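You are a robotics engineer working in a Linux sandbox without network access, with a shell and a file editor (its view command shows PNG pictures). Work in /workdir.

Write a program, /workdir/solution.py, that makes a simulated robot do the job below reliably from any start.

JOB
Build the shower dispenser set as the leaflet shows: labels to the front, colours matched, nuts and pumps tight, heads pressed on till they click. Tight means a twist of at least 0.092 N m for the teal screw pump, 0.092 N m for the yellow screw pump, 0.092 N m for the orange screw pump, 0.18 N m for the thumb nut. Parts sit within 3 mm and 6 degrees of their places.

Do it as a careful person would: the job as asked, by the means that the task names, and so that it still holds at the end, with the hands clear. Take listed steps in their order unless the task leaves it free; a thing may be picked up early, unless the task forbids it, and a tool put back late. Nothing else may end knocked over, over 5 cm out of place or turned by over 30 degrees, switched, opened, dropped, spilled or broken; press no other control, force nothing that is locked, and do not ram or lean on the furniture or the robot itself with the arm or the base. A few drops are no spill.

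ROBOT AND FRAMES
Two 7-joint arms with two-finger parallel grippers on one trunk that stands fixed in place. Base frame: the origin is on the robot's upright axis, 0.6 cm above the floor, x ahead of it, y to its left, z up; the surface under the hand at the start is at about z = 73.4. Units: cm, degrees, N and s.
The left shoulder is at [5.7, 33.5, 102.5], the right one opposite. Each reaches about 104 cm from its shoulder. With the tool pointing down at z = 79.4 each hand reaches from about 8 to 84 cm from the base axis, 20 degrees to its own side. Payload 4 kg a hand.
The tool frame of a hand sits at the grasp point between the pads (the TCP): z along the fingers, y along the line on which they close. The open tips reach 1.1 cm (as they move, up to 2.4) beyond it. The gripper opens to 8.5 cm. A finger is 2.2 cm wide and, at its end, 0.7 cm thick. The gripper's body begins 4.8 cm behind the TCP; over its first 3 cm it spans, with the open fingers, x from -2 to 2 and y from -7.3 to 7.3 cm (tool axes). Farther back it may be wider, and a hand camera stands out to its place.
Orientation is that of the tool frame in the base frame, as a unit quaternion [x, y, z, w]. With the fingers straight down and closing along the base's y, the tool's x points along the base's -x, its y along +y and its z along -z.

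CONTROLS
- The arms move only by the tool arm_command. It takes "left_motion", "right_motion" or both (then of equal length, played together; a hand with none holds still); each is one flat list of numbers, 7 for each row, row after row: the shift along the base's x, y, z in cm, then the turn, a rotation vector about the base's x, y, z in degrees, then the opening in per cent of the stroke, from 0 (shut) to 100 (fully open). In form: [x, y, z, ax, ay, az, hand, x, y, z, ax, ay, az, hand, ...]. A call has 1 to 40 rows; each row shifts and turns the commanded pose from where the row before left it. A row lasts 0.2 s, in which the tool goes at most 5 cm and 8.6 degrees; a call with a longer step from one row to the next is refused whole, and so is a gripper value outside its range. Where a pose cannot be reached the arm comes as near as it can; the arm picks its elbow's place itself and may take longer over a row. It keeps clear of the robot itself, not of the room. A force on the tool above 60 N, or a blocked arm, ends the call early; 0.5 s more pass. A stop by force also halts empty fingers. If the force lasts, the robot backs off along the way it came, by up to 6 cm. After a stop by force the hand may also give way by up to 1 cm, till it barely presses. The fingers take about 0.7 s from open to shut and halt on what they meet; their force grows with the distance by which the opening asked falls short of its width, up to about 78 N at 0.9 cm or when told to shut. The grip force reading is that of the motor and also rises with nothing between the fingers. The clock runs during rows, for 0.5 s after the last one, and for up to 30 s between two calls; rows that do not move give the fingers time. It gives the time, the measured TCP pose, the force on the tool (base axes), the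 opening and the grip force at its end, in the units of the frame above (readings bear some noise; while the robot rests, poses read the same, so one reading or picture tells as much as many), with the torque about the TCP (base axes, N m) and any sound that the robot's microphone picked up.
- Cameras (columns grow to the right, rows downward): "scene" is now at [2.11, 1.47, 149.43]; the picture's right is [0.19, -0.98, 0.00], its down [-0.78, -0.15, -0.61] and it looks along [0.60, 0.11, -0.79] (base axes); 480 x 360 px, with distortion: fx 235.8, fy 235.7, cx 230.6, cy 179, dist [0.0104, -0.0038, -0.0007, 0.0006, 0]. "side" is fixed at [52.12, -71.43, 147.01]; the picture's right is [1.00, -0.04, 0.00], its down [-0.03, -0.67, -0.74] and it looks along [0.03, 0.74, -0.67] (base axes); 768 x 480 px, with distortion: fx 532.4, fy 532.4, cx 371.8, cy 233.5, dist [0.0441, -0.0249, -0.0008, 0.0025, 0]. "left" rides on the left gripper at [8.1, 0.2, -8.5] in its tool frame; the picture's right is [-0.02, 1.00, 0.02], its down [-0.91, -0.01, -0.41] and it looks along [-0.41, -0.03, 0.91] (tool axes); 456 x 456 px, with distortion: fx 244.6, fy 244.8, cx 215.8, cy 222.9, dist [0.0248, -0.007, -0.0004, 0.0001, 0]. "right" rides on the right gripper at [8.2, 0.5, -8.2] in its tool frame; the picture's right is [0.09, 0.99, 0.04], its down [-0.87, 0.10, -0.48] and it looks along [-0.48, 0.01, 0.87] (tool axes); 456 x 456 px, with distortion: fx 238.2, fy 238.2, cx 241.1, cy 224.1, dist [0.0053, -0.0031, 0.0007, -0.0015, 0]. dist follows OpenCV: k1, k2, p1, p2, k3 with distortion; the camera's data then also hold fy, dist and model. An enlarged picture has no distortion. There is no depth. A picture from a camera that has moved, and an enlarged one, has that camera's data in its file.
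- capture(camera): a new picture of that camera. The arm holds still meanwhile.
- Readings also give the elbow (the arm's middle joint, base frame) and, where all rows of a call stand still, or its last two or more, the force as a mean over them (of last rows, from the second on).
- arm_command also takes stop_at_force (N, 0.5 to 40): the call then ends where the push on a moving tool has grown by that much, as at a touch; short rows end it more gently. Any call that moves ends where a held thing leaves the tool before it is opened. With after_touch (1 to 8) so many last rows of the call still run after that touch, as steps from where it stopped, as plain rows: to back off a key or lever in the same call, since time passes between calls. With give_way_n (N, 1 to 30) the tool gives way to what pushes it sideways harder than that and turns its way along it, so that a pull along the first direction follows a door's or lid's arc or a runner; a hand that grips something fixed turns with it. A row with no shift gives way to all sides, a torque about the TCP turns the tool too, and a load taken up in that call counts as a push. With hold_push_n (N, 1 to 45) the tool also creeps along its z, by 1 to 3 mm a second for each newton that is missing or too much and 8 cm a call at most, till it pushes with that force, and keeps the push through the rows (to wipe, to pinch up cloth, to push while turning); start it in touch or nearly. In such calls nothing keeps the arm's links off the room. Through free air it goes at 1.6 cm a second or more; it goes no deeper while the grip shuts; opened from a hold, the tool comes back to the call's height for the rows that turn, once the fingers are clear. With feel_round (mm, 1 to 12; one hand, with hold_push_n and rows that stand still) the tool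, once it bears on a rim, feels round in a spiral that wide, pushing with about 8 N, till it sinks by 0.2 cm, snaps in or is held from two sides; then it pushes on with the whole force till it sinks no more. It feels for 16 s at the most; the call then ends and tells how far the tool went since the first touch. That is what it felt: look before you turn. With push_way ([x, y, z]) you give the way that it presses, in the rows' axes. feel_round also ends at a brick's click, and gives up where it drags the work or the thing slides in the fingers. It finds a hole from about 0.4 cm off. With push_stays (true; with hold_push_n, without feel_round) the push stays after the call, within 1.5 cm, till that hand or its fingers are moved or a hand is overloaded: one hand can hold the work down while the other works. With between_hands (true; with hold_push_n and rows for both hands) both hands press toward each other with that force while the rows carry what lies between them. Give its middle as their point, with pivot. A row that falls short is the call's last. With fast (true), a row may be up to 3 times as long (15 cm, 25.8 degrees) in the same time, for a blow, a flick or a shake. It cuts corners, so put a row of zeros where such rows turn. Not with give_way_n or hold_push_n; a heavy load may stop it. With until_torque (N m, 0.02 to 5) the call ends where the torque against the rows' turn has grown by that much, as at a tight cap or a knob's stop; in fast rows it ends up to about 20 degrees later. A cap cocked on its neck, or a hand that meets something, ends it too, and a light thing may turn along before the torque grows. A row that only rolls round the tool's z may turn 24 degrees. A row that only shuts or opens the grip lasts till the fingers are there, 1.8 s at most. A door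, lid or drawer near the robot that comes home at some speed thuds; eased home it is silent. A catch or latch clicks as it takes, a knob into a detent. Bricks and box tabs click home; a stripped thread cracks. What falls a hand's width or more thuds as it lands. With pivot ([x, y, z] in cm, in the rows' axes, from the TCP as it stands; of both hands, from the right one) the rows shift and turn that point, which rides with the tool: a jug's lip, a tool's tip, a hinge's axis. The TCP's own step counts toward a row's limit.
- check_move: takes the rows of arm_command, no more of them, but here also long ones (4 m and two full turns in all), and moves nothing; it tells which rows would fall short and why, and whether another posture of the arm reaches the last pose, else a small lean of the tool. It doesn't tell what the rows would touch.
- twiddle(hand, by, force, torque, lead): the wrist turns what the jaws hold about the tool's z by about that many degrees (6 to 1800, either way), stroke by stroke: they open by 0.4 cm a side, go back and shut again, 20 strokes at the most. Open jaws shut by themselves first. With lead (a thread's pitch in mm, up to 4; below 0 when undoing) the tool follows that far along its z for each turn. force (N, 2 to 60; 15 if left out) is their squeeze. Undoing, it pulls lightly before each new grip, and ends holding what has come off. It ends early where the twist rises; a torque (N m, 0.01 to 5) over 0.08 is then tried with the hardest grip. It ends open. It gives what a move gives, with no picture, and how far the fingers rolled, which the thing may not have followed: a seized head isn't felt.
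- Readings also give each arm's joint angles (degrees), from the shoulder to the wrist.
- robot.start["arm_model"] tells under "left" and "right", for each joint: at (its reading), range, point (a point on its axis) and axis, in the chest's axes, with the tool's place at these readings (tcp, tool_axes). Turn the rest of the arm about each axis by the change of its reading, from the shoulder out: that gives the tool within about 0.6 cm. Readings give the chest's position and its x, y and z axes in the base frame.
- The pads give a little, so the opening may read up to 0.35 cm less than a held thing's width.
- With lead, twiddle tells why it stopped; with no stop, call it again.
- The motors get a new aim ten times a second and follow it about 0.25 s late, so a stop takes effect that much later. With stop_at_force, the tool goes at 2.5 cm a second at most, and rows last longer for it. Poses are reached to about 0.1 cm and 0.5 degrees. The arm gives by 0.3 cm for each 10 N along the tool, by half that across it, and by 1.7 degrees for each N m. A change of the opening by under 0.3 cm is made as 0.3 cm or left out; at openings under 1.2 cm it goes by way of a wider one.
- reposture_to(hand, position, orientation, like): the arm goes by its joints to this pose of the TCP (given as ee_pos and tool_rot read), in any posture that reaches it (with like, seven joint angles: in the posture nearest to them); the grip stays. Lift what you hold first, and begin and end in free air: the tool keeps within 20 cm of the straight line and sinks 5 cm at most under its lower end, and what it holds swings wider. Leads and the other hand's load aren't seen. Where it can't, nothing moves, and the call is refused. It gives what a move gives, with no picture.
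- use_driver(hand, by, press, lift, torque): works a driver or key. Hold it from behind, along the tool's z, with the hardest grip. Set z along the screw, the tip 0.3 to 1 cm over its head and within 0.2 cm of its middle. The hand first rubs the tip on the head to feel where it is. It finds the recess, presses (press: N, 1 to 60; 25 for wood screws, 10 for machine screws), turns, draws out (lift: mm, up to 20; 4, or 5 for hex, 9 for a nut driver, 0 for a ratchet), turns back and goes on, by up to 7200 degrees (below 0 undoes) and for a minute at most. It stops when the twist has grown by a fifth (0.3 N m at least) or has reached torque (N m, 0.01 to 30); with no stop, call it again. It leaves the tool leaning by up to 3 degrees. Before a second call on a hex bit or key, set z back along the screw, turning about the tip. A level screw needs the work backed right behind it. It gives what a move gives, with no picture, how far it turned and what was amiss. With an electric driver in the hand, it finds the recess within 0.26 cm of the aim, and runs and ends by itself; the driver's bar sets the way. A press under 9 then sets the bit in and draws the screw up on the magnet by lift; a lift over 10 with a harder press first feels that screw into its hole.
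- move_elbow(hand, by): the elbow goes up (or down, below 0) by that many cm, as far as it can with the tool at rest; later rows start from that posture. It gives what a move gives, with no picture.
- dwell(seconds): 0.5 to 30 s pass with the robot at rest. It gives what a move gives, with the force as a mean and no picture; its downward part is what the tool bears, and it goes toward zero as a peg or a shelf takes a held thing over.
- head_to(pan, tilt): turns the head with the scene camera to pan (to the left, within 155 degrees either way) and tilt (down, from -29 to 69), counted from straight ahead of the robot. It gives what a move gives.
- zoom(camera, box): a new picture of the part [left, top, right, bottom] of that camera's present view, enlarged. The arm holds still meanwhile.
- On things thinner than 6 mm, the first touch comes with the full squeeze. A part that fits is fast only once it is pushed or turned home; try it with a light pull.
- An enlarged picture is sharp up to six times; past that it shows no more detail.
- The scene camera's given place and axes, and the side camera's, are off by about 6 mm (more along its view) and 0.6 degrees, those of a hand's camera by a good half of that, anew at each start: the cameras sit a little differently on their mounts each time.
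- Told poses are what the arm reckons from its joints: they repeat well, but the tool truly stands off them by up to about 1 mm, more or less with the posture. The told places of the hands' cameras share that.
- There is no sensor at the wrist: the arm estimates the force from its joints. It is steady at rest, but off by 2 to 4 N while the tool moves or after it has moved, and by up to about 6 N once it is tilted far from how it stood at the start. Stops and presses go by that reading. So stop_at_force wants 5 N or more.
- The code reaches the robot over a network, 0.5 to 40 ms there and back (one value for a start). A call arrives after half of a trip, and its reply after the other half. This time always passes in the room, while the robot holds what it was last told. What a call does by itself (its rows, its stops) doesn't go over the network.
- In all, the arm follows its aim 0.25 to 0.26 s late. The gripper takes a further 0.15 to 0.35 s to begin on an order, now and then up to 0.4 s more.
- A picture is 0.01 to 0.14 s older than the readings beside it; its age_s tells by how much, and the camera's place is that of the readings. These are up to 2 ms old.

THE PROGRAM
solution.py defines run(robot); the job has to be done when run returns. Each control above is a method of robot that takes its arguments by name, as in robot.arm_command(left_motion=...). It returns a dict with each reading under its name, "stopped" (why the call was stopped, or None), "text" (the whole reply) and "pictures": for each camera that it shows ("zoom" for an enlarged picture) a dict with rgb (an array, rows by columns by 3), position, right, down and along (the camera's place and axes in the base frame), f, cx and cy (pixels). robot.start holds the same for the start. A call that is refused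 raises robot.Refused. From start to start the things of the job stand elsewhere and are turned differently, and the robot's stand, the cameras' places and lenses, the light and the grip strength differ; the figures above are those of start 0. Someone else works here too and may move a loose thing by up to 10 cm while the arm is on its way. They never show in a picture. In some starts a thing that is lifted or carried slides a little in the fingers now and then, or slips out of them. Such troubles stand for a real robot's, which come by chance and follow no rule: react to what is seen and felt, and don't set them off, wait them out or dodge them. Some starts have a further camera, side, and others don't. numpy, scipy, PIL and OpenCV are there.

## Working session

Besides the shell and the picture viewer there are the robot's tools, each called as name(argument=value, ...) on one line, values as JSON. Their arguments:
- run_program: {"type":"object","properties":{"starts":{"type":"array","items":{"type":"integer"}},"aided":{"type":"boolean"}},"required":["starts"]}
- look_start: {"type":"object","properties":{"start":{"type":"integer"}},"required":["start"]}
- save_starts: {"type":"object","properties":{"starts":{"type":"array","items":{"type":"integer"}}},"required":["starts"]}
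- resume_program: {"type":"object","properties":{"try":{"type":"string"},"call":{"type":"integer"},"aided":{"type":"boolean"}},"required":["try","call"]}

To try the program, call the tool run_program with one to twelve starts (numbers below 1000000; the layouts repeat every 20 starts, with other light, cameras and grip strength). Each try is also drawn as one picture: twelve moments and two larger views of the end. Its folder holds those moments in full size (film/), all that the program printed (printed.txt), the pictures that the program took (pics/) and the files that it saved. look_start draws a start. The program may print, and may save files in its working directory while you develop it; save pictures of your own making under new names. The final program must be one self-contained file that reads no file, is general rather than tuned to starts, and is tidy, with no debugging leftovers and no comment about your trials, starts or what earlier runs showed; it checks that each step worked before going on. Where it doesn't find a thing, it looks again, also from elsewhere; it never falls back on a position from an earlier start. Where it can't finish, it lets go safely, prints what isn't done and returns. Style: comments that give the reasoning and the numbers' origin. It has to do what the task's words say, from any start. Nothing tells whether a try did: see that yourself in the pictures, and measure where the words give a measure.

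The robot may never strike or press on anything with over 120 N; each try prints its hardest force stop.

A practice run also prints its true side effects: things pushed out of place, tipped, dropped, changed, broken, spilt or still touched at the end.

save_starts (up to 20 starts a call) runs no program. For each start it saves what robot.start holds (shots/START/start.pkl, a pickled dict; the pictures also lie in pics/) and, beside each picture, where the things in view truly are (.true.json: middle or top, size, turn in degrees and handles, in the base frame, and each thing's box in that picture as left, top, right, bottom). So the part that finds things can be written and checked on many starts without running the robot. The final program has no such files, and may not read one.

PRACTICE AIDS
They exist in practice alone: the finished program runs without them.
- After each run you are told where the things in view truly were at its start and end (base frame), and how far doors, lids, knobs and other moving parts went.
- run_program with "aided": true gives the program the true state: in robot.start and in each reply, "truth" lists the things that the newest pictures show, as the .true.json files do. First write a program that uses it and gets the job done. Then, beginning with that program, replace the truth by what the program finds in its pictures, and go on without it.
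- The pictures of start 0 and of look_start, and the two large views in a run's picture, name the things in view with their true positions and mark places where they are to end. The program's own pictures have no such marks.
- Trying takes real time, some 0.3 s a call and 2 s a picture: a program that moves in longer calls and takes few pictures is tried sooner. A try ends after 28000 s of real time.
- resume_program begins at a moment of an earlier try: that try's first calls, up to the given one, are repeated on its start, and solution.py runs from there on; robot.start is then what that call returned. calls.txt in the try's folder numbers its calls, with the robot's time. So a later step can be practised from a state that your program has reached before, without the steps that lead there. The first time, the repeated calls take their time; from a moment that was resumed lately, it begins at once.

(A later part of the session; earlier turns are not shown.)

run_program(starts=[221,222,223,224,225,226,227,228,229,230,231,232])

```text
start 221: the program ran to its end; ended at 1606 s after 1000 calls; force stops 0; side effects: none; picture: runs/048_start221/film.png
truly, at the start (base frame, cm): dispenser stand middle [49.0, 5.3, 79.3], turned 8.0 degrees; shampoo refill flask middle [30.9, 37.6, 78.9], turned -152.0 degrees; conditioner refill flask middle [28.2, 5.9, 78.9], turned 53.0 degrees; shower gel refill flask middle [70.7, 42.3, 78.9], turned 24.0 degrees; lock bar middle [40.4, 41.0, 74.3], turned -59.0 degrees; drip dish middle [41.2, 20.6, 73.9], turned -179.0 degrees; bamboo drip grid middle [31.0, -12.9, 73.9], turned 88.0 degrees; thumb nut middle [45.8, -15.7, 73.8], turned -103.0 degrees; thumb nut middle [38.3, -24.3, 73.8], turned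 107.0 degrees; teal screw pump middle [59.2, -28.8, 80.9], turned -79.0 degrees; yellow screw pump middle [56.8, -22.8, 80.9], turned -179.0 degrees; orange screw pump middle [54.4, -16.7, 80.9], turned -104.0 degrees; teal pump head middle [48.0, -24.6, 74.2], turned -125.0 degrees; yellow pump head middle [39.7, -6.9, 74.2], turned -70.0 degrees; orange pump head middle [37.0, -15.9, 74.2], turned 52.0 degrees; pump rack middle [56.8, -22.8, 78.4], turned -68.0 degrees
truly, at the end (base frame, cm): dispenser stand middle [49.0, 5.4, 79.3], turned 8.0 degrees; shampoo refill flask middle [42.1, 7.5, 79.9], turned 6.0 degrees; conditioner refill flask middle [48.6, 8.3, 79.9], turned 7.0 degrees; shower gel refill flask middle [55.1, 9.2, 79.9], turned 7.0 degrees; lock bar middle [48.6, 8.4, 84.0], turned 8.0 degrees; drip dish middle [49.3, 2.3, 74.9], turned -172.0 degrees; bamboo drip grid middle [49.2, 2.3, 75.4], turned -172.0 degrees; thumb nut middle [60.1, 9.9, 84.8], turned -48.0 degrees; thumb nut middle [37.1, 6.8, 84.8], turned 165.0 degrees; teal screw pump middle [42.1, 7.5, 81.5], turned 27.0 degrees; yellow screw pump middle [48.6, 8.3, 81.5], turned 107.0 degrees; orange screw pump middle [55.1, 9.2, 81.5], turned 122.0 degrees; teal pump head middle [42.3, 6.3, 87.8], turned 8.0 degrees; yellow pump head middle [48.7, 7.2, 87.9], turned 8.0 degrees; orange pump head middle [55.2, 8.1, 87.8], turned 8.0 degrees; lock bar rest middle [40.8, 41.0, 73.9], turned -94.0 degrees
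The set is built.

start 222: the program ran to its end; ended at 1483 s after 931 calls; force stops 0; side effects: none; picture: runs/048_start222/film.png
truly, at the start (base frame, cm): dispenser stand middle [54.9, 2.4, 80.1], turned 82.0 degrees; shampoo refill flask middle [72.8, 27.1, 79.7], turned -34.0 degrees; conditioner refill flask middle [71.6, 43.1, 79.7], turned -1.0 degrees; shower gel refill flask middle [41.0, 42.8, 79.7], turned -102.0 degrees; lock bar middle [34.1, 21.9, 76.1], turned 86.0 degrees; drip dish middle [38.9, -3.2, 75.0], turned -104.0 degrees; bamboo drip grid middle [43.7, 25.0, 75.0], turned 108.0 degrees; thumb nut middle [37.0, -17.8, 74.9], turned -96.0 degrees; thumb nut middle [35.6, -26.0, 74.9], turned -122.0 degrees; teal screw pump middle [60.6, -20.1, 81.6], turned 39.0 degrees; yellow screw pump middle [65.2, -31.6, 81.6], turned 5.0 degrees; orange screw pump middle [62.9, -25.8, 81.6], turned 146.0 degrees; teal pump head middle [51.3, -32.6, 75.3], turned -56.0 degrees; yellow pump head middle [50.5, -15.6, 75.3], turned -42.0 degrees; orange pump head middle [51.0, -22.5, 75.3], turned -117.0 degrees; lock bar rest middle [34.5, 21.4, 75.1], turned 98.0 degrees
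truly, at the end (base frame, cm): dispenser stand middle [54.6, 2.4, 80.1], turned 79.0 degrees; shampoo refill flask middle [50.7, -3.1, 80.7], turned 78.0 degrees; conditioner refill flask middle [51.9, 2.9, 80.7], turned 78.0 degrees; shower gel refill flask middle [53.0, 9.0, 80.7], turned 78.0 degrees; lock bar middle [51.9, 2.9, 84.5], turned 79.0 degrees; drip dish middle [57.5, 1.9, 76.0], turned -101.0 degrees; bamboo drip grid middle [57.5, 1.9, 76.4], turned 79.0 degrees; thumb nut middle [53.9, 13.8, 85.3], turned -55.0 degrees; thumb nut middle [49.8, -7.9, 85.3], turned -120.0 degrees; teal screw pump middle [50.7, -3.1, 82.2], turned 167.0 degrees; yellow screw pump middle [51.9, 2.9, 82.2], turned 12.0 degrees; orange screw pump middle [53.0, 9.0, 82.2], turned 63.0 degrees; teal pump head middle [51.8, -3.3, 88.2], turned 80.0 degrees; yellow pump head middle [53.0, 2.7, 88.1], turned 79.0 degrees; orange pump head middle [54.1, 8.8, 88.2], turned 79.0 degrees
The set is built.

start 223: the program ran to its end; ended at 1703 s after 1031 calls; force stops 0; side effects: none; picture: runs/048_start223/film.png
truly, at the start (base frame, cm): dispenser stand middle [57.5, -5.4, 80.5], turned -64.0 degrees; shampoo refill flask middle [59.4, 19.7, 80.2], turned 67.0 degrees; conditioner refill flask middle [65.9, 17.5, 80.2], turned -103.0 degrees; shower gel refill flask middle [64.2, 33.7, 80.2], turned 73.0 degrees; lock bar middle [50.8, 23.1, 76.3], turned -94.0 degrees; drip dish middle [39.9, 15.4, 75.4], turned 112.0 degrees; bamboo drip grid middle [41.2, -8.3, 75.4], turned 71.0 degrees; thumb nut middle [37.9, -29.9, 75.3], turned -43.0 degrees; thumb nut middle [49.8, -23.6, 75.3], turned -108.0 degrees; teal screw pump middle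 [62.1, -36.9, 82.0], turned -172.0 degrees; yellow screw pump middle [60.4, -42.8, 82.0], turned 95.0 degrees; orange screw pump middle [63.9, -30.9, 82.0], turned -81.0 degrees; teal pump head middle [39.9, -39.7, 75.7], turned -167.0 degrees; yellow pump head middle [49.0, -42.9, 75.7], turned -38.0 degrees; orange pump head middle [44.8, -21.4, 75.7], turned 84.0 degrees; lock bar rest middle [50.8, 23.1, 75.4], turned -94.0 degrees
truly, at the end (base frame, cm): dispenser stand middle [56.9, -5.1, 80.5], turned -68.0 degrees; shampoo refill flask middle [57.1, 1.8, 81.2], turned -69.0 degrees; conditioner refill flask middle [59.4, -4.0, 81.2], turned -68.0 degrees; shower gel refill flask middle [61.8, -9.8, 81.2], turned -69.0 degrees; lock bar middle [59.5, -3.9, 85.0], turned 112.0 degrees; drip dish middle [54.1, -6.2, 76.4], turned 112.0 degrees; bamboo drip grid middle [54.1, -6.1, 76.8], turned 112.0 degrees; thumb nut middle [63.6, -14.3, 85.8], turned 139.0 degrees; thumb nut middle [55.3, 6.3, 85.8], turned -8.0 degrees; teal screw pump middle [57.1, 1.8, 82.7], turned -86.0 degrees; yellow screw pump middle [59.4, -4.0, 82.7], turned 0.0 degrees; orange screw pump middle [61.8, -9.8, 82.7], turned 163.0 degrees; teal pump head middle [56.1, 1.4, 88.7], turned -68.0 degrees; yellow pump head middle [58.4, -4.4, 88.7], turned -68.0 degrees; orange pump head middle [60.8, -10.2, 88.7], turned -68.0 degrees; pump rack middle [62.1, -36.9, 79.7], turned -106.0 degrees
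The set is built.

start 224: the program ran to its end; ended at 1733 s after 1105 calls; force stops 0; side effects: none; picture: runs/048_start224/film.png
truly, at the start (base frame, cm): dispenser stand middle [61.1, 13.1, 80.5], turned 163.0 degrees; shampoo refill flask middle [64.9, 52.9, 80.1], turned 68.0 degrees; conditioner refill flask middle [36.8, 36.2, 80.1], turned 17.0 degrees; shower gel refill flask middle [65.6, 33.9, 80.1], turned -56.0 degrees; lock bar middle [46.6, 44.5, 76.0], turned -76.0 degrees; drip dish middle [38.6, 19.3, 75.1], turned -93.0 degrees; bamboo drip grid middle [38.1, -0.6, 75.1], turned 84.0 degrees; thumb nut middle [43.1, -11.9, 75.0], turned -165.0 degrees; thumb nut middle [43.5, -22.1, 75.0], turned -60.0 degrees; teal screw pump middle [69.9, -17.2, 82.1], turned 172.0 degrees; yellow screw pump middle [70.9, -23.7, 82.1], turned 152.0 degrees; orange screw pump middle [69.0, -10.7, 82.1], turned -89.0 degrees; teal pump head middle [61.7, -25.1, 75.4], turned -134.0 degrees; yellow pump head middle [58.0, -7.5, 75.4], turned -114.0 degrees; orange pump head middle [61.0, -15.6, 75.4], turned -69.0 degrees; pump rack middle [69.9, -17.2, 79.6], turned -82.0 degrees
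truly, at the end (base frame, cm): dispenser stand middle [61.1, 13.1, 80.5], turned 162.0 degrees; shampoo refill flask middle [66.5, 8.3, 81.2], turned 162.0 degrees; conditioner refill flask middle [60.2, 10.2, 81.2], turned 162.0 degrees; shower gel refill flask middle [54.0, 12.2, 81.2], turned 161.0 degrees; lock bar middle [60.3, 10.2, 85.2], turned 162.0 degrees; drip dish middle [62.0, 16.1, 76.1], turned -18.0 degrees; bamboo drip grid middle [62.1, 16.0, 76.6], turned 162.0 degrees; thumb nut middle [71.4, 6.7, 86.1], turned -120.0 degrees; thumb nut middle [49.1, 13.8, 86.1], turned 47.0 degrees; teal screw pump middle [66.5, 8.3, 82.8], turned 28.0 degrees; yellow screw pump middle [60.2, 10.2, 82.8], turned 8.0 degrees; orange screw pump middle [54.0, 12.2, 82.8], turned 156.0 degrees; teal pump head middle [66.8, 9.4, 89.1], turned 163.0 degrees; yellow pump head middle [60.6, 11.4, 89.0], turned 162.0 degrees; orange pump head middle [54.3, 13.4, 89.1], turned 161.0 degrees; lock bar rest middle [47.2, 44.3, 75.1], turned -90.0 degrees
lock bar: it slipped out of the fingers
The set is built.

start 225: the program ran to its end; ended at 1530 s after 900 calls; force stops 0; side effects: none; picture: runs/048_start225/film.png
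truly, at the start (base frame, cm): dispenser stand middle [59.3, 7.0, 79.9], turned 123.0 degrees; shampoo refill flask middle [69.8, 35.5, 79.6], turned 84.0 degrees; conditioner refill flask middle [84.6, 36.5, 79.6], turned -123.0 degrees; shower gel refill flask middle [49.4, 30.1, 79.6], turned -162.0 degrees; lock bar middle [58.2, 35.7, 75.9], turned 112.0 degrees; drip dish middle [40.9, 17.8, 75.0], turned -93.0 degrees; bamboo drip grid middle [40.4, -9.6, 75.0], turned -94.0 degrees; thumb nut middle [44.8, -14.8, 74.9], turned 62.0 degrees; thumb nut middle [43.8, -29.3, 74.9], turned 170.0 degrees; teal screw pump middle [70.6, -21.7, 81.4], turned 8.0 degrees; yellow screw pump middle [67.7, -27.0, 81.4], turned 61.0 degrees; orange screw pump middle [64.7, -32.3, 81.4], turned 71.0 degrees; teal pump head middle [51.4, -27.6, 75.2], turned -105.0 degrees; yellow pump head middle [51.0, -18.8, 75.2], turned -68.0 degrees; orange pump head middle [50.4, -23.3, 75.2], turned -56.0 degrees; lock bar rest middle [58.4, 35.9, 75.0], turned -82.0 degrees
truly, at the end (base frame, cm): dispenser stand middle [59.0, 6.8, 79.9], turned 119.0 degrees; shampoo refill flask middle [59.5, 0.1, 80.5], turned 119.0 degrees; conditioner refill flask middle [56.6, 5.5, 80.5], turned 119.0 degrees; shower gel refill flask middle [53.7, 10.7, 80.5], turned 118.0 degrees; lock bar middle [56.7, 5.4, 84.3], turned 119.0 degrees; drip dish middle [61.6, 8.1, 75.9], turned -62.0 degrees; bamboo drip grid middle [61.7, 8.1, 76.3], turned -62.0 degrees; thumb nut middle [61.8, -4.1, 85.1], turned 104.0 degrees; thumb nut middle [51.5, 14.9, 85.1], turned -154.0 degrees; teal screw pump middle [59.5, 0.1, 82.0], turned -145.0 degrees; yellow screw pump middle [56.6, 5.5, 82.0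], turned -122.0 degrees; orange screw pump middle [53.7, 10.7, 82.0], turned -81.0 degrees; teal pump head middle [60.5, 0.6, 87.9], turned 119.0 degrees; yellow pump head middle [57.6, 6.0, 87.9], turned 118.0 degrees; orange pump head middle [54.7, 11.3, 87.9], turned 118.0 degrees; lock bar rest middle [58.4, 35.9, 75.0], turned -82.0 degrees
The set is built.

start 226: the program ran to its end; ended at 1476 s after 920 calls; force stops 0; side effects: none; picture: runs/048_start226/film.png
truly, at the start (base frame, cm): dispenser stand middle [48.2, 9.2, 79.6], turned -91.0 degrees; shampoo refill flask middle [62.4, 47.1, 79.3], turned 63.0 degrees; conditioner refill flask middle [63.9, 13.9, 79.3], turned 169.0 degrees; shower gel refill flask middle [56.7, 28.7, 79.3], turned 43.0 degrees; lock bar middle [45.9, 45.8, 74.8], turned -63.0 degrees; drip dish middle [32.2, 24.7, 74.4], turned 70.0 degrees; bamboo drip grid middle [29.5, -6.5, 74.4], turned 76.0 degrees; thumb nut middle [37.5, -4.8, 74.3], turned -99.0 degrees; thumb nut middle [37.9, -15.4, 74.3], turned -92.0 degrees; teal screw pump middle [57.5, -24.3, 81.2], turned -46.0 degrees; yellow screw pump middle [58.6, -11.6, 81.2], turned -32.0 degrees; orange screw pump middle [58.1, -18.0, 81.2], turned 59.0 degrees; teal pump head middle [43.3, -29.0, 74.6], turned -140.0 degrees; yellow pump head middle [49.9, -9.9, 74.6], turned -109.0 degrees; orange pump head middle [47.6, -18.0, 74.6], turned -49.0 degrees; pump rack middle [58.1, -18.0, 78.8], turned -95.0 degrees
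truly, at the end (base frame, cm): dispenser stand middle [48.2, 9.1, 79.6], turned -91.0 degrees; shampoo refill flask middle [51.3, 15.5, 80.3], turned -92.0 degrees; conditioner refill flask middle [51.1, 9.1, 80.3], turned -92.0 degrees; shower gel refill flask middle [51.0, 2.7, 80.3], turned -92.0 degrees; lock bar middle [51.2, 9.1, 84.2], turned -91.0 degrees; drip dish middle [45.2, 9.2, 75.4], turned -91.0 degrees; bamboo drip grid middle [45.2, 9.2, 75.8], turned 89.0 degrees; thumb nut middle [50.9, -2.3, 85.0], turned -105.0 degrees; thumb nut middle [51.3, 20.4, 85.0], turned -73.0 degrees; teal screw pump middle [51.3, 15.5, 81.8], turned 14.0 degrees; yellow screw pump middle [51.1, 9.1, 81.8], turned 59.0 degrees; orange screw pump middle [51.0, 2.7, 81.8], turned 178.0 degrees; teal pump head middle [50.1, 15.5, 87.9], turned -91.0 degrees; yellow pump head middle [50.0, 9.1, 87.9], turned -91.0 degrees; orange pump head middle [49.9, 2.7, 87.9], turned -91.0 degrees; lock bar rest middle [46.4, 45.7, 74.4], turned -95.0 degrees
The set is built.

start 227: the program ran to its end; ended at 1897 s after 1263 calls; force stops 0; side effects: none; picture: runs/048_start227/film.png
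truly, at the start (base frame, cm): dispenser stand middle [65.5, 22.4, 79.3], turned -71.0 degrees; shampoo refill flask middle [68.6, 39.5, 79.0], turned 138.0 degrees; conditioner refill flask middle [43.7, -3.3, 79.0], turned -154.0 degrees; shower gel refill flask middle [68.8, 5.6, 79.0], turned -91.0 degrees; lock bar middle [39.7, 28.3, 75.4], turned 71.0 degrees; drip dish middle [58.5, -7.9, 74.4], turned 90.0 degrees; bamboo drip grid middle [49.0, 29.3, 74.4], turned -95.0 degrees; thumb nut middle [58.1, -38.7, 74.3], turned -44.0 degrees; thumb nut middle [43.5, -40.2, 74.3], turned -112.0 degrees; teal screw pump middle [72.4, -25.7, 80.8], turned -103.0 degrees; yellow screw pump middle [73.1, -19.8, 80.8], turned 52.0 degrees; orange screw pump middle [73.8, -13.8, 80.8], turned 10.0 degrees; teal pump head middle [60.3, -21.6, 74.6], turned -40.0 degrees; yellow pump head middle [38.7, -24.8, 74.6], turned 139.0 degrees; orange pump head middle [50.4, -21.9, 74.6], turned -71.0 degrees; lock bar rest middle [39.3, 28.2, 74.5], turned -92.0 degrees
truly, at the end (base frame, cm): dispenser stand middle [65.4, 22.1, 79.3], turned -73.0 degrees; shampoo refill flask middle [66.2, 28.6, 79.9], turned -74.0 degrees; conditioner refill flask middle [68.0, 22.9, 79.9], turned -73.0 degrees; shower gel refill flask middle [69.8, 17.2, 79.9], turned -73.0 degrees; lock bar middle [68.1, 22.9, 83.6], turned -73.0 degrees; drip dish middle [62.7, 21.2, 75.3], turned 107.0 degrees; bamboo drip grid middle [62.8, 21.3, 75.7], turned -73.0 degrees; thumb nut middle [64.8, 33.1, 84.4], turned -7.0 degrees; thumb nut middle [71.2, 12.8, 84.4], turned -17.0 degrees; teal screw pump middle [66.2, 28.6, 81.4], turned 71.0 degrees; yellow screw pump middle [68.0, 22.9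, 81.4], turned -78.0 degrees; orange screw pump middle [69.8, 17.2, 81.4], turned -143.0 degrees; teal pump head middle [65.2, 28.3, 87.1], turned -73.0 degrees; yellow pump head middle [67.0, 22.6, 87.1], turned -73.0 degrees; orange pump head middle [68.8, 16.9, 87.1], turned -72.0 degrees
The set is built.

start 228: the program ran to its end; ended at 2095 s after 1090 calls; force stops 0; side effects: none; picture: runs/048_start228/film.png
truly, at the start (base frame, cm): dispenser stand middle [50.5, 12.8, 80.7], turned 16.0 degrees; shampoo refill flask middle [50.4, 32.1, 80.3], turned -121.0 degrees; conditioner refill flask middle [62.7, 41.1, 80.3], turned 14.0 degrees; shower gel refill flask middle [62.5, 26.8, 80.3], turned -34.0 degrees; lock bar middle [38.5, 37.2, 76.6], turned 78.0 degrees; drip dish middle [31.2, 2.3, 75.7], turned -99.0 degrees; bamboo drip grid middle [29.0, 21.4, 75.7], turned -93.0 degrees; thumb nut middle [40.5, -13.5, 75.6], turned -49.0 degrees; thumb nut middle [41.2, -1.3, 75.6], turned -61.0 degrees; teal screw pump middle [63.0, -20.4, 82.2], turned -123.0 degrees; yellow screw pump middle [59.6, -15.3, 82.2], turned -142.0 degrees; orange screw pump middle [56.3, -10.2, 82.2], turned 72.0 degrees; teal pump head middle [44.6, -22.2, 75.9], turned -74.0 degrees; yellow pump head middle [42.2, -7.6, 75.9], turned -62.0 degrees; orange pump head middle [33.4, -13.9, 75.9], turned -76.0 degrees; pump rack middle [59.6, -15.3, 79.9], turned -57.0 degrees
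truly, at the end (base frame, cm): dispenser stand middle [50.2, 11.5, 80.7], turned 5.0 degrees; shampoo refill flask middle [44.0, 13.7, 81.3], turned 4.0 degrees; conditioner refill flask middle [50.0, 14.3, 81.3], turned 5.0 degrees; shower gel refill flask middle [56.1, 14.8, 81.3], turned 4.0 degrees; lock bar middle [50.0, 14.2, 85.0], turned 5.0 degrees; drip dish middle [50.5, 8.5, 76.6], turned 5.0 degrees; bamboo drip grid middle [50.4, 8.5, 77.0], turned -175.0 degrees; thumb nut middle [60.8, 15.2, 85.9], turned 24.0 degrees; thumb nut middle [39.2, 13.3, 85.9], turned -65.0 degrees; teal screw pump middle [44.0, 13.7, 82.8], turned 137.0 degrees; yellow screw pump middle [50.0, 14.3, 82.8], turned 88.0 degrees; orange screw pump middle [56.1, 14.8, 82.8], turned 2.0 degrees; teal pump head middle [44.0, 12.7, 88.7], turned 5.0 degrees; yellow pump head middle [50.1, 13.2, 88.7], turned 5.0 degrees; orange pump head middle [56.2, 13.7, 88.7], turned 5.0 degrees; lock bar rest middle [38.2, 37.6, 75.7], turned -88.0 degrees
lock bar: there is no room to set it down
lock bar: there is no room to set it down
The set is built.

start 229: the program ran to its end; ended at 1789 s after 1142 calls; force stops 0; side effects: none; picture: runs/048_start229/film.png
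truly, at the start (base frame, cm): dispenser stand middle [57.2, -4.6, 80.0], turned -93.0 degrees; shampoo refill flask middle [70.5, -5.8, 79.6], turned -135.0 degrees; conditioner refill flask middle [68.1, 10.4, 79.6], turned -158.0 degrees; shower gel refill flask middle [74.3, 29.0, 79.6], turned -1.0 degrees; lock bar middle [40.9, 7.2, 75.6], turned -107.0 degrees; drip dish middle [57.5, 21.0, 74.6], turned 110.0 degrees; bamboo drip grid middle [38.8, -15.4, 74.6], turned -169.0 degrees; thumb nut middle [51.9, -42.5, 74.5], turned 86.0 degrees; thumb nut middle [41.0, -26.5, 74.5], turned 164.0 degrees; teal screw pump middle [64.8, -30.8, 81.6], turned -124.0 degrees; yellow screw pump middle [60.1, -43.1, 81.6], turned 91.0 degrees; orange screw pump middle [62.5, -36.9, 81.6], turned 162.0 degrees; teal pump head middle [33.2, -42.3, 74.8], turned -2.0 degrees; yellow pump head middle [39.3, -35.2, 74.8], turned -147.0 degrees; orange pump head middle [53.1, -30.8, 74.8], turned -59.0 degrees; lock bar rest middle [40.6, 7.4, 74.6], turned -103.0 degrees
truly, at the end (base frame, cm): dispenser stand middle [57.2, -4.7, 80.0], turned -93.0 degrees; shampoo refill flask middle [60.5, 1.7, 80.6], turned -95.0 degrees; conditioner refill flask middle [60.1, -4.9, 80.6], turned -94.0 degrees; shower gel refill flask middle [59.7, -11.4, 80.6], turned -94.0 degrees; lock bar middle [60.1, -4.9, 84.7], turned -94.0 degrees; drip dish middle [54.0, -4.5, 75.6], turned 86.0 degrees; bamboo drip grid middle [54.1, -4.5, 76.0], turned -94.0 degrees; thumb nut middle [59.4, -16.6, 85.6], turned 30.0 degrees; thumb nut middle [60.8, 6.9, 85.6], turned -163.0 degrees; teal screw pump middle [60.5, 1.7, 82.2], turned -24.0 degrees; yellow screw pump middle [60.1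, -4.9, 82.2], turned -56.0 degrees; orange screw pump middle [59.7, -11.4, 82.2], turned -38.0 degrees; teal pump head middle [59.3, 1.8, 88.6], turned -93.0 degrees; yellow pump head middle [58.9, -4.8, 88.6], turned -93.0 degrees; orange pump head middle [58.5, -11.4, 88.6], turned -94.0 degrees; pump rack middle [62.5, -36.9, 79.1], turned -111.0 degrees
bamboo grid: it is no longer where it was
The set is built.

start 230: the program ran to its end; ended at 1685 s after 1087 calls; force stops 0; side effects: none; picture: runs/048_start230/film.png
truly, at the start (base frame, cm): dispenser stand middle [45.1, -1.3, 78.9], turned -15.0 degrees; shampoo refill flask middle [76.1, 20.9, 78.6], turned 175.0 degrees; conditioner refill flask middle [58.4, 12.4, 78.6], turned -48.0 degrees; shower gel refill flask middle [50.5, 48.5, 78.6], turned -16.0 degrees; lock bar middle [46.0, 25.1, 75.0], turned 123.0 degrees; drip dish middle [32.2, -17.4, 74.0], turned -97.0 degrees; bamboo drip grid middle [35.6, 21.3, 74.0], turned -98.0 degrees; thumb nut middle [51.5, -13.5, 73.9], turned -16.0 degrees; thumb nut middle [37.2, -23.7, 73.9], turned -90.0 degrees; teal screw pump middle [58.1, -26.7, 80.4], turned -34.0 degrees; yellow screw pump middle [56.7, -38.7, 80.4], turned -42.0 degrees; orange screw pump middle [57.4, -32.7, 80.4], turned 140.0 degrees; teal pump head middle [43.3, -25.8, 74.2], turned 138.0 degrees; yellow pump head middle [48.8, -36.4, 74.2], turned 131.0 degrees; orange pump head middle [50.5, -21.7, 74.2], turned -18.0 degrees; pump rack middle [57.4, -32.7, 78.1], turned -97.0 degrees
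truly, at the end (base frame, cm): dispenser stand middle [45.2, -1.2, 78.9], turned -16.0 degrees; shampoo refill flask middle [40.2, 3.1, 79.5], turned -17.0 degrees; conditioner refill flask middle [46.0, 1.4, 79.5], turned -17.0 degrees; shower gel refill flask middle [51.8, -0.2, 79.5], turned -17.0 degrees; lock bar middle [46.0, 1.4, 83.2], turned 164.0 degrees; drip dish middle [44.4, -4.0, 74.9], turned -16.0 degrees; bamboo drip grid middle [44.5, -4.0, 75.3], turned -16.0 degrees; thumb nut middle [56.3, -1.5, 84.0], turned -128.0 degrees; thumb nut middle [35.6, 4.3, 84.0], turned 156.0 degrees; teal screw pump middle [40.2, 3.1, 81.0], turned -153.0 degrees; yellow screw pump middle [46.0, 1.4, 81.0], turned -162.0 degrees; orange screw pump middle [51.8, -0.2, 81.0], turned -99.0 degrees; teal pump head middle [39.9, 2.0, 86.9], turned -16.0 degrees; yellow pump head middle [45.7, 0.4, 86.8], turned -16.0 degrees; orange pump head middle [51.5, -1.2, 86.8], turned -15.0 degrees; pump rack middle [57.4, -32.7, 78.1], turned -97.0 degrees
orange head: it is no longer where it was
The set is built.

start 231: the program ran to its end; ended at 1839 s after 1057 calls; force stops 0; side effects: none; picture: runs/048_start231/film.png
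truly, at the start (base frame, cm): dispenser stand middle [51.2, 12.6, 79.7], turned -93.0 degrees; shampoo refill flask middle [67.2, 40.9, 79.4], turned -30.0 degrees; conditioner refill flask middle [63.9, 17.7, 79.4], turned 118.0 degrees; shower gel refill flask middle [65.4, 29.7, 79.4], turned 81.0 degrees; lock bar middle [36.8, 30.3, 75.6], turned -94.0 degrees; drip dish middle [45.7, 43.0, 74.6], turned 92.0 degrees; bamboo drip grid middle [34.9, 14.2, 74.6], turned -9.0 degrees; thumb nut middle [33.3, -7.5, 74.5], turned -84.0 degrees; thumb nut middle [45.6, -25.3, 74.5], turned -116.0 degrees; teal screw pump middle [63.4, -7.4, 81.2], turned -21.0 degrees; yellow screw pump middle [63.9, -19.8, 81.2], turned -17.0 degrees; orange screw pump middle [63.7, -13.6, 81.2], turned 48.0 degrees; teal pump head middle [50.1, -14.3, 74.9], turned 66.0 degrees; yellow pump head middle [52.0, -5.2, 74.9], turned -105.0 degrees; orange pump head middle [41.3, -15.5, 74.9], turned -125.0 degrees; pump rack middle [63.7, -13.6, 78.9], turned -87.0 degrees
truly, at the end (base frame, cm): dispenser stand middle [51.3, 12.7, 79.7], turned -94.0 degrees; shampoo refill flask middle [54.5, 18.7, 80.3], turned -94.0 degrees; conditioner refill flask middle [54.1, 12.5, 80.3], turned -94.0 degrees; shower gel refill flask middle [53.7, 6.3, 80.3], turned -95.0 degrees; lock bar middle [54.1, 12.5, 84.2], turned 87.0 degrees; drip dish middle [48.3, 12.9, 75.6], turned -94.0 degrees; bamboo drip grid middle [48.4, 13.0, 76.0], turned -94.0 degrees; thumb nut middle [54.8, 23.6, 85.0], turned -61.0 degrees; thumb nut middle [53.4, 1.5, 85.0], turned -124.0 degrees; teal screw pump middle [54.5, 18.7, 81.8], turned 167.0 degrees; yellow screw pump middle [54.1, 12.5, 81.8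], turned 168.0 degrees; orange screw pump middle [53.7, 6.3, 81.8], turned 25.0 degrees; teal pump head middle [53.4, 18.8, 87.8], turned -93.0 degrees; yellow pump head middle [53.0, 12.6, 87.8], turned -93.0 degrees; orange pump head middle [52.6, 6.4, 87.8], turned -93.0 degrees; lock bar rest middle [37.0, 30.2, 74.6], turned 97.0 degrees
yellow flask: it slipped out of the fingers
teal head: it is no longer where it was
The set is built.

start 232: the program ran to its end; ended at 1769 s after 1091 calls; force stops 1, the hardest at 60 N; side effects: none; picture: runs/048_start232/film.png
truly, at the start (base frame, cm): dispenser stand middle [61.6, 7.6, 80.1], turned -93.0 degrees; shampoo refill flask middle [56.3, 48.4, 79.8], turned 157.0 degrees; conditioner refill flask middle [67.7, 29.6, 79.8], turned 5.0 degrees; shower gel refill flask middle [41.3, 20.1, 79.8], turned -172.0 degrees; lock bar middle [48.2, 39.5, 76.2], turned 108.0 degrees; drip dish middle [43.8, 5.6, 75.2], turned -123.0 degrees; bamboo drip grid middle [38.3, -17.5, 75.2], turned 97.0 degrees; thumb nut middle [45.0, -13.4, 75.1], turned -105.0 degrees; thumb nut middle [56.1, -20.7, 75.1], turned 162.0 degrees; teal screw pump middle [68.3, -20.0, 81.6], turned 52.0 degrees; yellow screw pump middle [69.6, -14.2, 81.6], turned -88.0 degrees; orange screw pump middle [67.0, -25.9, 81.6], turned 90.0 degrees; teal pump head middle [44.0, -9.1, 75.5], turned -61.0 degrees; yellow pump head middle [54.6, -25.3, 75.5], turned -93.0 degrees; orange pump head middle [45.6, -23.8, 75.5], turned 142.0 degrees; pump rack middle [68.3, -20.0, 79.3], turned -103.0 degrees
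truly, at the end (base frame, cm): dispenser stand middle [61.5, 7.8, 80.1], turned -95.0 degrees; shampoo refill flask middle [64.8, 13.5, 80.7], turned -96.0 degrees; conditioner refill flask middle [64.3, 7.5, 80.7], turned -95.0 degrees; shower gel refill flask middle [63.7, 1.6, 80.7], turned -96.0 degrees; lock bar middle [64.2, 7.6, 84.4], turned -95.0 degrees; drip dish middle [58.7, 8.0, 76.2], turned 85.0 degrees; bamboo drip grid middle [58.8, 8.1, 76.5], turned 85.0 degrees; thumb nut middle [65.2, 18.1, 85.2], turned 109.0 degrees; thumb nut middle [63.2, -3.1, 85.2], turned 87.0 degrees; teal screw pump middle [64.8, 13.5, 82.2], turned 64.0 degrees; yellow screw pump middle [64.3, 7.5, 82.2], turned -137.0 degrees; orange screw pump middle [63.7, 1.6, 82.2], turned 41.0 degrees; teal pump head middle [63.7, 13.6, 87.9], turned -95.0 degrees; yellow pump head middle [63.2, 7.6, 87.9], turned -95.0 degrees; orange pump head middle [62.6, 1.7, 87.9], turned -95.0 degrees; lock bar rest middle [48.4, 39.7, 75.3], turned -86.0 degrees
lock bar: it slipped out of the fingers
The set is built.
```

View /workdir/runs/048_start228/film.png

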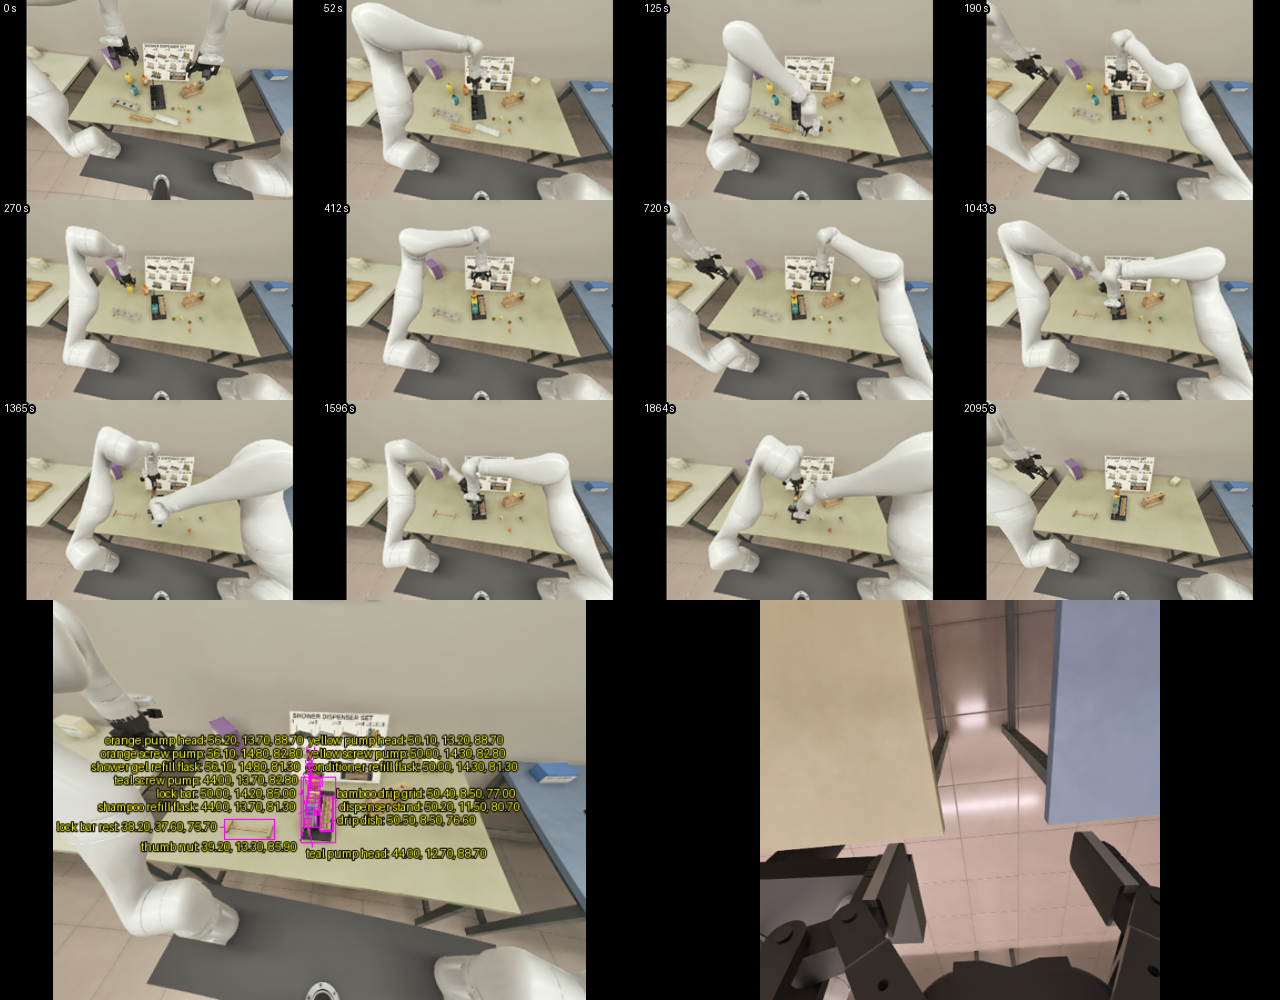

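```bash
cd /workdir && cp solution.py final_048.py && ls runs/048_start228 runs/048_start228/film && ls runs/048_start228/pics | wc -l && sed -n '165,330p' runs/048_start228/calls.txt | awk '{printf "%s:%s:%s ", $1,$2,substr($4,1,4)}'; echo; grep -v -E "^[0-9]+ [0-9.]+ s [a-z_]+$" runs/048_start232/calls.txt | head
```

```text
runs/048_start228:
calls.txt
film
film.png
pics
printed.txt
solution.py

runs/048_start228/film:
00_0s.png
01_52s.png
02_125s.png
03_190s.png
04_270s.png
05_412s.png
06_720s.png
07_1043s.png
08_1365s.png
09_1596s.png
10_1864s.png
11_2095s.png
444
165:301.2:arm_ 166:301.9:arm_ 167:302.0:zoom 168:304.2:arm_ 169:304.3:zoom 170:305.8:arm_ 171:305.8:zoom 172:307.0:arm_ 173:307.7:arm_ 174:310.4:arm_ 175:312.3:arm_ 176:313.5:arm_ 177:315.4:arm_ 178:319.4:arm_ 179:319.5:zoom 180:319.8:zoom 181:319.8:zoom 182:322.2:arm_ 183:327.7:arm_ 184:328.8:arm_ 185:331.7:arm_ 186:333.1:arm_ 187:334.2:arm_ 188:334.2:zoom 189:334.2:zoom 190:337.2:arm_ 191:337.2:zoom 192:337.2:zoom 193:340.9:arm_ 194:340.9:zoom 195:344.8:arm_ 196:344.8:zoom 197:347.8:arm_ 198:347.8:zoom 199:377.9:arm_ 200:378.0:zoom 201:381.9:arm_ 202:381.9:zoom 203:385.3:arm_ 204:385.3:zoom 205:411.8:arm_ 206:411.8:zoom 207:416.1:arm_ 208:416.1:zoom 209:420.1:arm_ 210:420.1:zoom 211:445.5:arm_ 212:445.5:zoom 213:449.5:arm_ 214:449.5:zoom 215:453.0:arm_ 216:453.0:zoom 217:480.7:arm_ 218:480.7:zoom 219:483.6:arm_ 220:483.6:zoom 221:487.2:arm_ 222:487.2:zoom 223:512.6:arm_ 224:517.9:arm_ 225:518.0:zoom 226:521.9:arm_ 227:521.9:zoom 228:526.2:arm_ 229:526.2:zoom 230:551.8:arm_ 231:551.9:zoom 232:553.8:arm_ 233:553.8:zoom 234:561.5:arm_ 235:561.5:zoom 236:588.5:arm_ 237:589.6:head 238:589.6:zoom 239:589.6:zoom 240:589.6:zoom 241:589.6:zoom 242:589.7:zoom 243:589.7:zoom 244:595.1:arm_ 245:595.1:zoom 246:599.0:arm_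 247:599.1:zoom 248:602.4:arm_ 249:602.4:zoom 250:607.1:arm_ 251:607.1:zoom 252:614.2:arm_ 253:614.3:zoom 254:616.6:arm_ 255:616.6:zoom 256:641.4:arm_ 257:641.4:zoom 258:643.7:arm_ 259:643.8:zoom 260:650.9:arm_ 261:650.9:zoom 262:671.6:arm_ 263:677.0:arm_ 264:677.0:zoom 265:680.9:arm_ 266:681.0:zoom 267:685.7:arm_ 268:685.7:zoom 269:710.5:arm_ 270:710.5:zoom 271:712.0:arm_ 272:712.0:zoom 273:720.2:arm_ 274:720.2:zoom 275:744.9:arm_ 276:749.9:arm_ 277:749.9:zoom 278:752.0:arm_ 279:756.6:repo 280:760.9:arm_ 281:760.9:zoom 282:764.4:arm_ 283:764.4:zoom 284:791.4:arm_ 285:791.4:zoom 286:795.4:arm_ 287:795.4:zoom 288:800.1:arm_ 289:800.1:zoom 290:822.1:arm_ 291:823.1:head 292:823.1:zoom 293:823.1:zoom 294:823.1:zoom 295:823.1:zoom 296:823.2:zoom 297:823.2:zoom 298:828.5:arm_ 299:828.6:zoom 300:832.1:arm_ 301:832.1:zoom 302:835.0:arm_ 303:835.1:zoom 304:845.1:arm_ 305:845.1:zoom 306:848.0:arm_ 307:848.1:zoom 308:853.4:arm_ 309:853.4:zoom 310:885.1:arm_ 311:885.1:zoom 312:887.0:arm_ 313:887.0:zoom 314:888.6:arm_ 315:889.3:arm_ 316:890.0:arm_ 317:891.1:arm_ 318:893.4:arm_ 319:894.6:arm_ 320:896.2:arm_ 321:901.7:arm_ 322:901.8:zoom 323:902.1:zoom 324:902.1:zoom 325:904.1:arm_ 326:904.8:arm_ 327:905.5:arm_ 328:906.2:arm_ 329:906.9:arm_ 330:909.4:arm_ 
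```

```bash
cd /workdir && ./mk x1
```

```text
(no output)
```

run_program(starts=[228,232])

```text
start 228: the program ran to its end; ended at 1822 s after 1059 calls; force stops 0; side effects: none; picture: runs/049_start228/film.png
truly, at the start (base frame, cm): dispenser stand middle [50.5, 12.8, 80.7], turned 16.0 degrees; shampoo refill flask middle [50.4, 32.1, 80.3], turned -121.0 degrees; conditioner refill flask middle [62.7, 41.1, 80.3], turned 14.0 degrees; shower gel refill flask middle [62.5, 26.8, 80.3], turned -34.0 degrees; lock bar middle [38.5, 37.2, 76.6], turned 78.0 degrees; drip dish middle [31.2, 2.3, 75.7], turned -99.0 degrees; bamboo drip grid middle [29.0, 21.4, 75.7], turned -93.0 degrees; thumb nut middle [40.5, -13.5, 75.6], turned -49.0 degrees; thumb nut middle [41.2, -1.3, 75.6], turned -61.0 degrees; teal screw pump middle [63.0, -20.4, 82.2], turned -123.0 degrees; yellow screw pump middle [59.6, -15.3, 82.2], turned -142.0 degrees; orange screw pump middle [56.3, -10.2, 82.2], turned 72.0 degrees; teal pump head middle [44.6, -22.2, 75.9], turned -74.0 degrees; yellow pump head middle [42.2, -7.6, 75.9], turned -62.0 degrees; orange pump head middle [33.4, -13.9, 75.9], turned -76.0 degrees; pump rack middle [59.6, -15.3, 79.9], turned -57.0 degrees
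truly, at the end (base frame, cm): dispenser stand middle [50.4, 11.6, 80.7], turned 6.0 degrees; shampoo refill flask middle [44.0, 13.6, 81.3], turned 6.0 degrees; conditioner refill flask middle [50.1, 14.4, 81.3], turned 6.0 degrees; shower gel refill flask middle [56.2, 15.1, 81.3], turned 6.0 degrees; lock bar middle [50.1, 14.3, 85.0], turned 7.0 degrees; drip dish middle [50.7, 8.7, 76.6], turned 6.0 degrees; bamboo drip grid middle [50.6, 8.6, 77.0], turned -174.0 degrees; thumb nut middle [60.9, 15.6, 85.9], turned -31.0 degrees; thumb nut middle [39.3, 13.2, 85.9], turned -5.0 degrees; teal screw pump middle [44.0, 13.6, 82.8], turned 20.0 degrees; yellow screw pump middle [50.1, 14.4, 82.8], turned 90.0 degrees; orange screw pump middle [56.2, 15.1, 82.8], turned -116.0 degrees; teal pump head middle [44.1, 12.5, 88.7], turned 7.0 degrees; yellow pump head middle [50.2, 13.3, 88.7], turned 6.0 degrees; orange pump head middle [56.3, 14.0, 88.7], turned 7.0 degrees; lock bar rest middle [38.1, 37.6, 75.7], turned -88.0 degrees
DONE ['bamboo grid: it is no longer where it was', 'second thumb nut: the right arm fell short of its aim', 'second thumb nut: the right arm fell short of its aim', 'orange pump: the right arm fell short of its aim'] 1786s

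start 232: the program ran to its end; ended at 1640 s after 982 calls; force stops 0; side effects: none; picture: runs/049_start232/film.png
truly, at the start (base frame, cm): dispenser stand middle [61.6, 7.6, 80.1], turned -93.0 degrees; shampoo refill flask middle [56.3, 48.4, 79.8], turned 157.0 degrees; conditioner refill flask middle [67.7, 29.6, 79.8], turned 5.0 degrees; shower gel refill flask middle [41.3, 20.1, 79.8], turned -172.0 degrees; lock bar middle [48.2, 39.5, 76.2], turned 108.0 degrees; drip dish middle [43.8, 5.6, 75.2], turned -123.0 degrees; bamboo drip grid middle [38.3, -17.5, 75.2], turned 97.0 degrees; thumb nut middle [45.0, -13.4, 75.1], turned -105.0 degrees; thumb nut middle [56.1, -20.7, 75.1], turned 162.0 degrees; teal screw pump middle [68.3, -20.0, 81.6], turned 52.0 degrees; yellow screw pump middle [69.6, -14.2, 81.6], turned -88.0 degrees; orange screw pump middle [67.0, -25.9, 81.6], turned 90.0 degrees; teal pump head middle [44.0, -9.1, 75.5], turned -61.0 degrees; yellow pump head middle [54.6, -25.3, 75.5], turned -93.0 degrees; orange pump head middle [45.6, -23.8, 75.5], turned 142.0 degrees; pump rack middle [68.3, -20.0, 79.3], turned -103.0 degrees
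truly, at the end (base frame, cm): dispenser stand middle [61.5, 7.9, 80.1], turned -96.0 degrees; shampoo refill flask middle [64.8, 13.5, 80.7], turned -97.0 degrees; conditioner refill flask middle [64.3, 7.6, 80.7], turned -97.0 degrees; shower gel refill flask middle [63.6, 1.6, 80.7], turned -97.0 degrees; lock bar middle [64.2, 7.6, 84.4], turned -96.0 degrees; drip dish middle [58.7, 8.1, 76.2], turned 84.0 degrees; bamboo drip grid middle [58.6, 8.2, 76.5], turned 84.0 degrees; thumb nut middle [63.1, -3.0, 85.2], turned 155.0 degrees; thumb nut middle [65.3, 18.2, 85.2], turned 24.0 degrees; teal screw pump middle [64.8, 13.5, 82.2], turned -28.0 degrees; yellow screw pump middle [64.3, 7.6, 82.2], turned -168.0 degrees; orange screw pump middle [63.6, 1.6, 82.2], turned 36.0 degrees; teal pump head middle [63.8, 13.6, 87.9], turned -96.0 degrees; yellow pump head middle [63.2, 7.7, 87.9], turned -96.0 degrees; orange pump head middle [62.6, 1.7, 87.9], turned -96.0 degrees; lock bar rest middle [48.6, 39.6, 75.3], turned -86.0 degrees
DONE [] 1615s
```

```bash
cd /workdir; grep -n "lock bar" runs/049_start228/log.txt | cut -c1-560; echo; grep -nE "lock bar|60 N|press |blocked|above" runs/049_start232/log.txt | cut -c1-300
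```

```text
6:carton(0) 0.67; carton(1) 0.67; teal flask(0) 0.54; yellow flask(0) 0.53; orange flask(0) 0.52; rack(0) 0.47; rack(1) 0.47; teal pump(0) 0.67; yellow pump(0) 0.56; orange pump(0) 0.57; bamboo grid(0) 0.75; drip dish(0) 0.76; lock bar(0) 0.77; teal head(0) 0.69; yellow head(0) 0.68; orange head(0) 0.66; first thumb nut(0) 0.74; second thumb nut(0) 0.73; survey fit004 ('teal', 'yellow', 'orange') missing [] doubtful ['rack', 'carton']
102:plan lock bar left cost 0.1 w 3.8 lean 1  to [49.83 15.56 84.8 ] yaw 16 tilt 0
119:check lock bar True [0.06 0.03 0.05] yaw 0 tilt 0

5:carton(0) 0.43; carton(1) 0.43; teal flask(0) 0.64; yellow flask(0) 0.50; yellow flask(1) 0.50; orange flask(0) 0.51; rack(0) 0.70; teal pump(0) 0.59; yellow pump(0) 0.54; orange pump(0) 0.49; orange pump(1) 0.54; bamboo grid(0) 0.70; drip dish(0) 0.56; lock bar(0) 0.66; teal head(0) 0.66; yellow 
100:plan lock bar left cost 1.3 w 3.7 lean 4  to [64.29  7.47 84.15] yaw -93 tilt 0
112:check lock bar True [-0.05 -0.03 -0.07] yaw -0 tilt 0
218:   press True True [ 0.02 -0.06  0.06 -0.15 -0.27  0.03] [1.1 1.7 3.5]
237:   press True True [ 0.04 -0.03  0.03 -0.12 -0.16  0.01] [ 0.3  0.7 -0.5]
256:   press True True [-0.   -0.08  0.05 -0.02 -0.21 -0.36] [1.4 2.7 3.5]
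```

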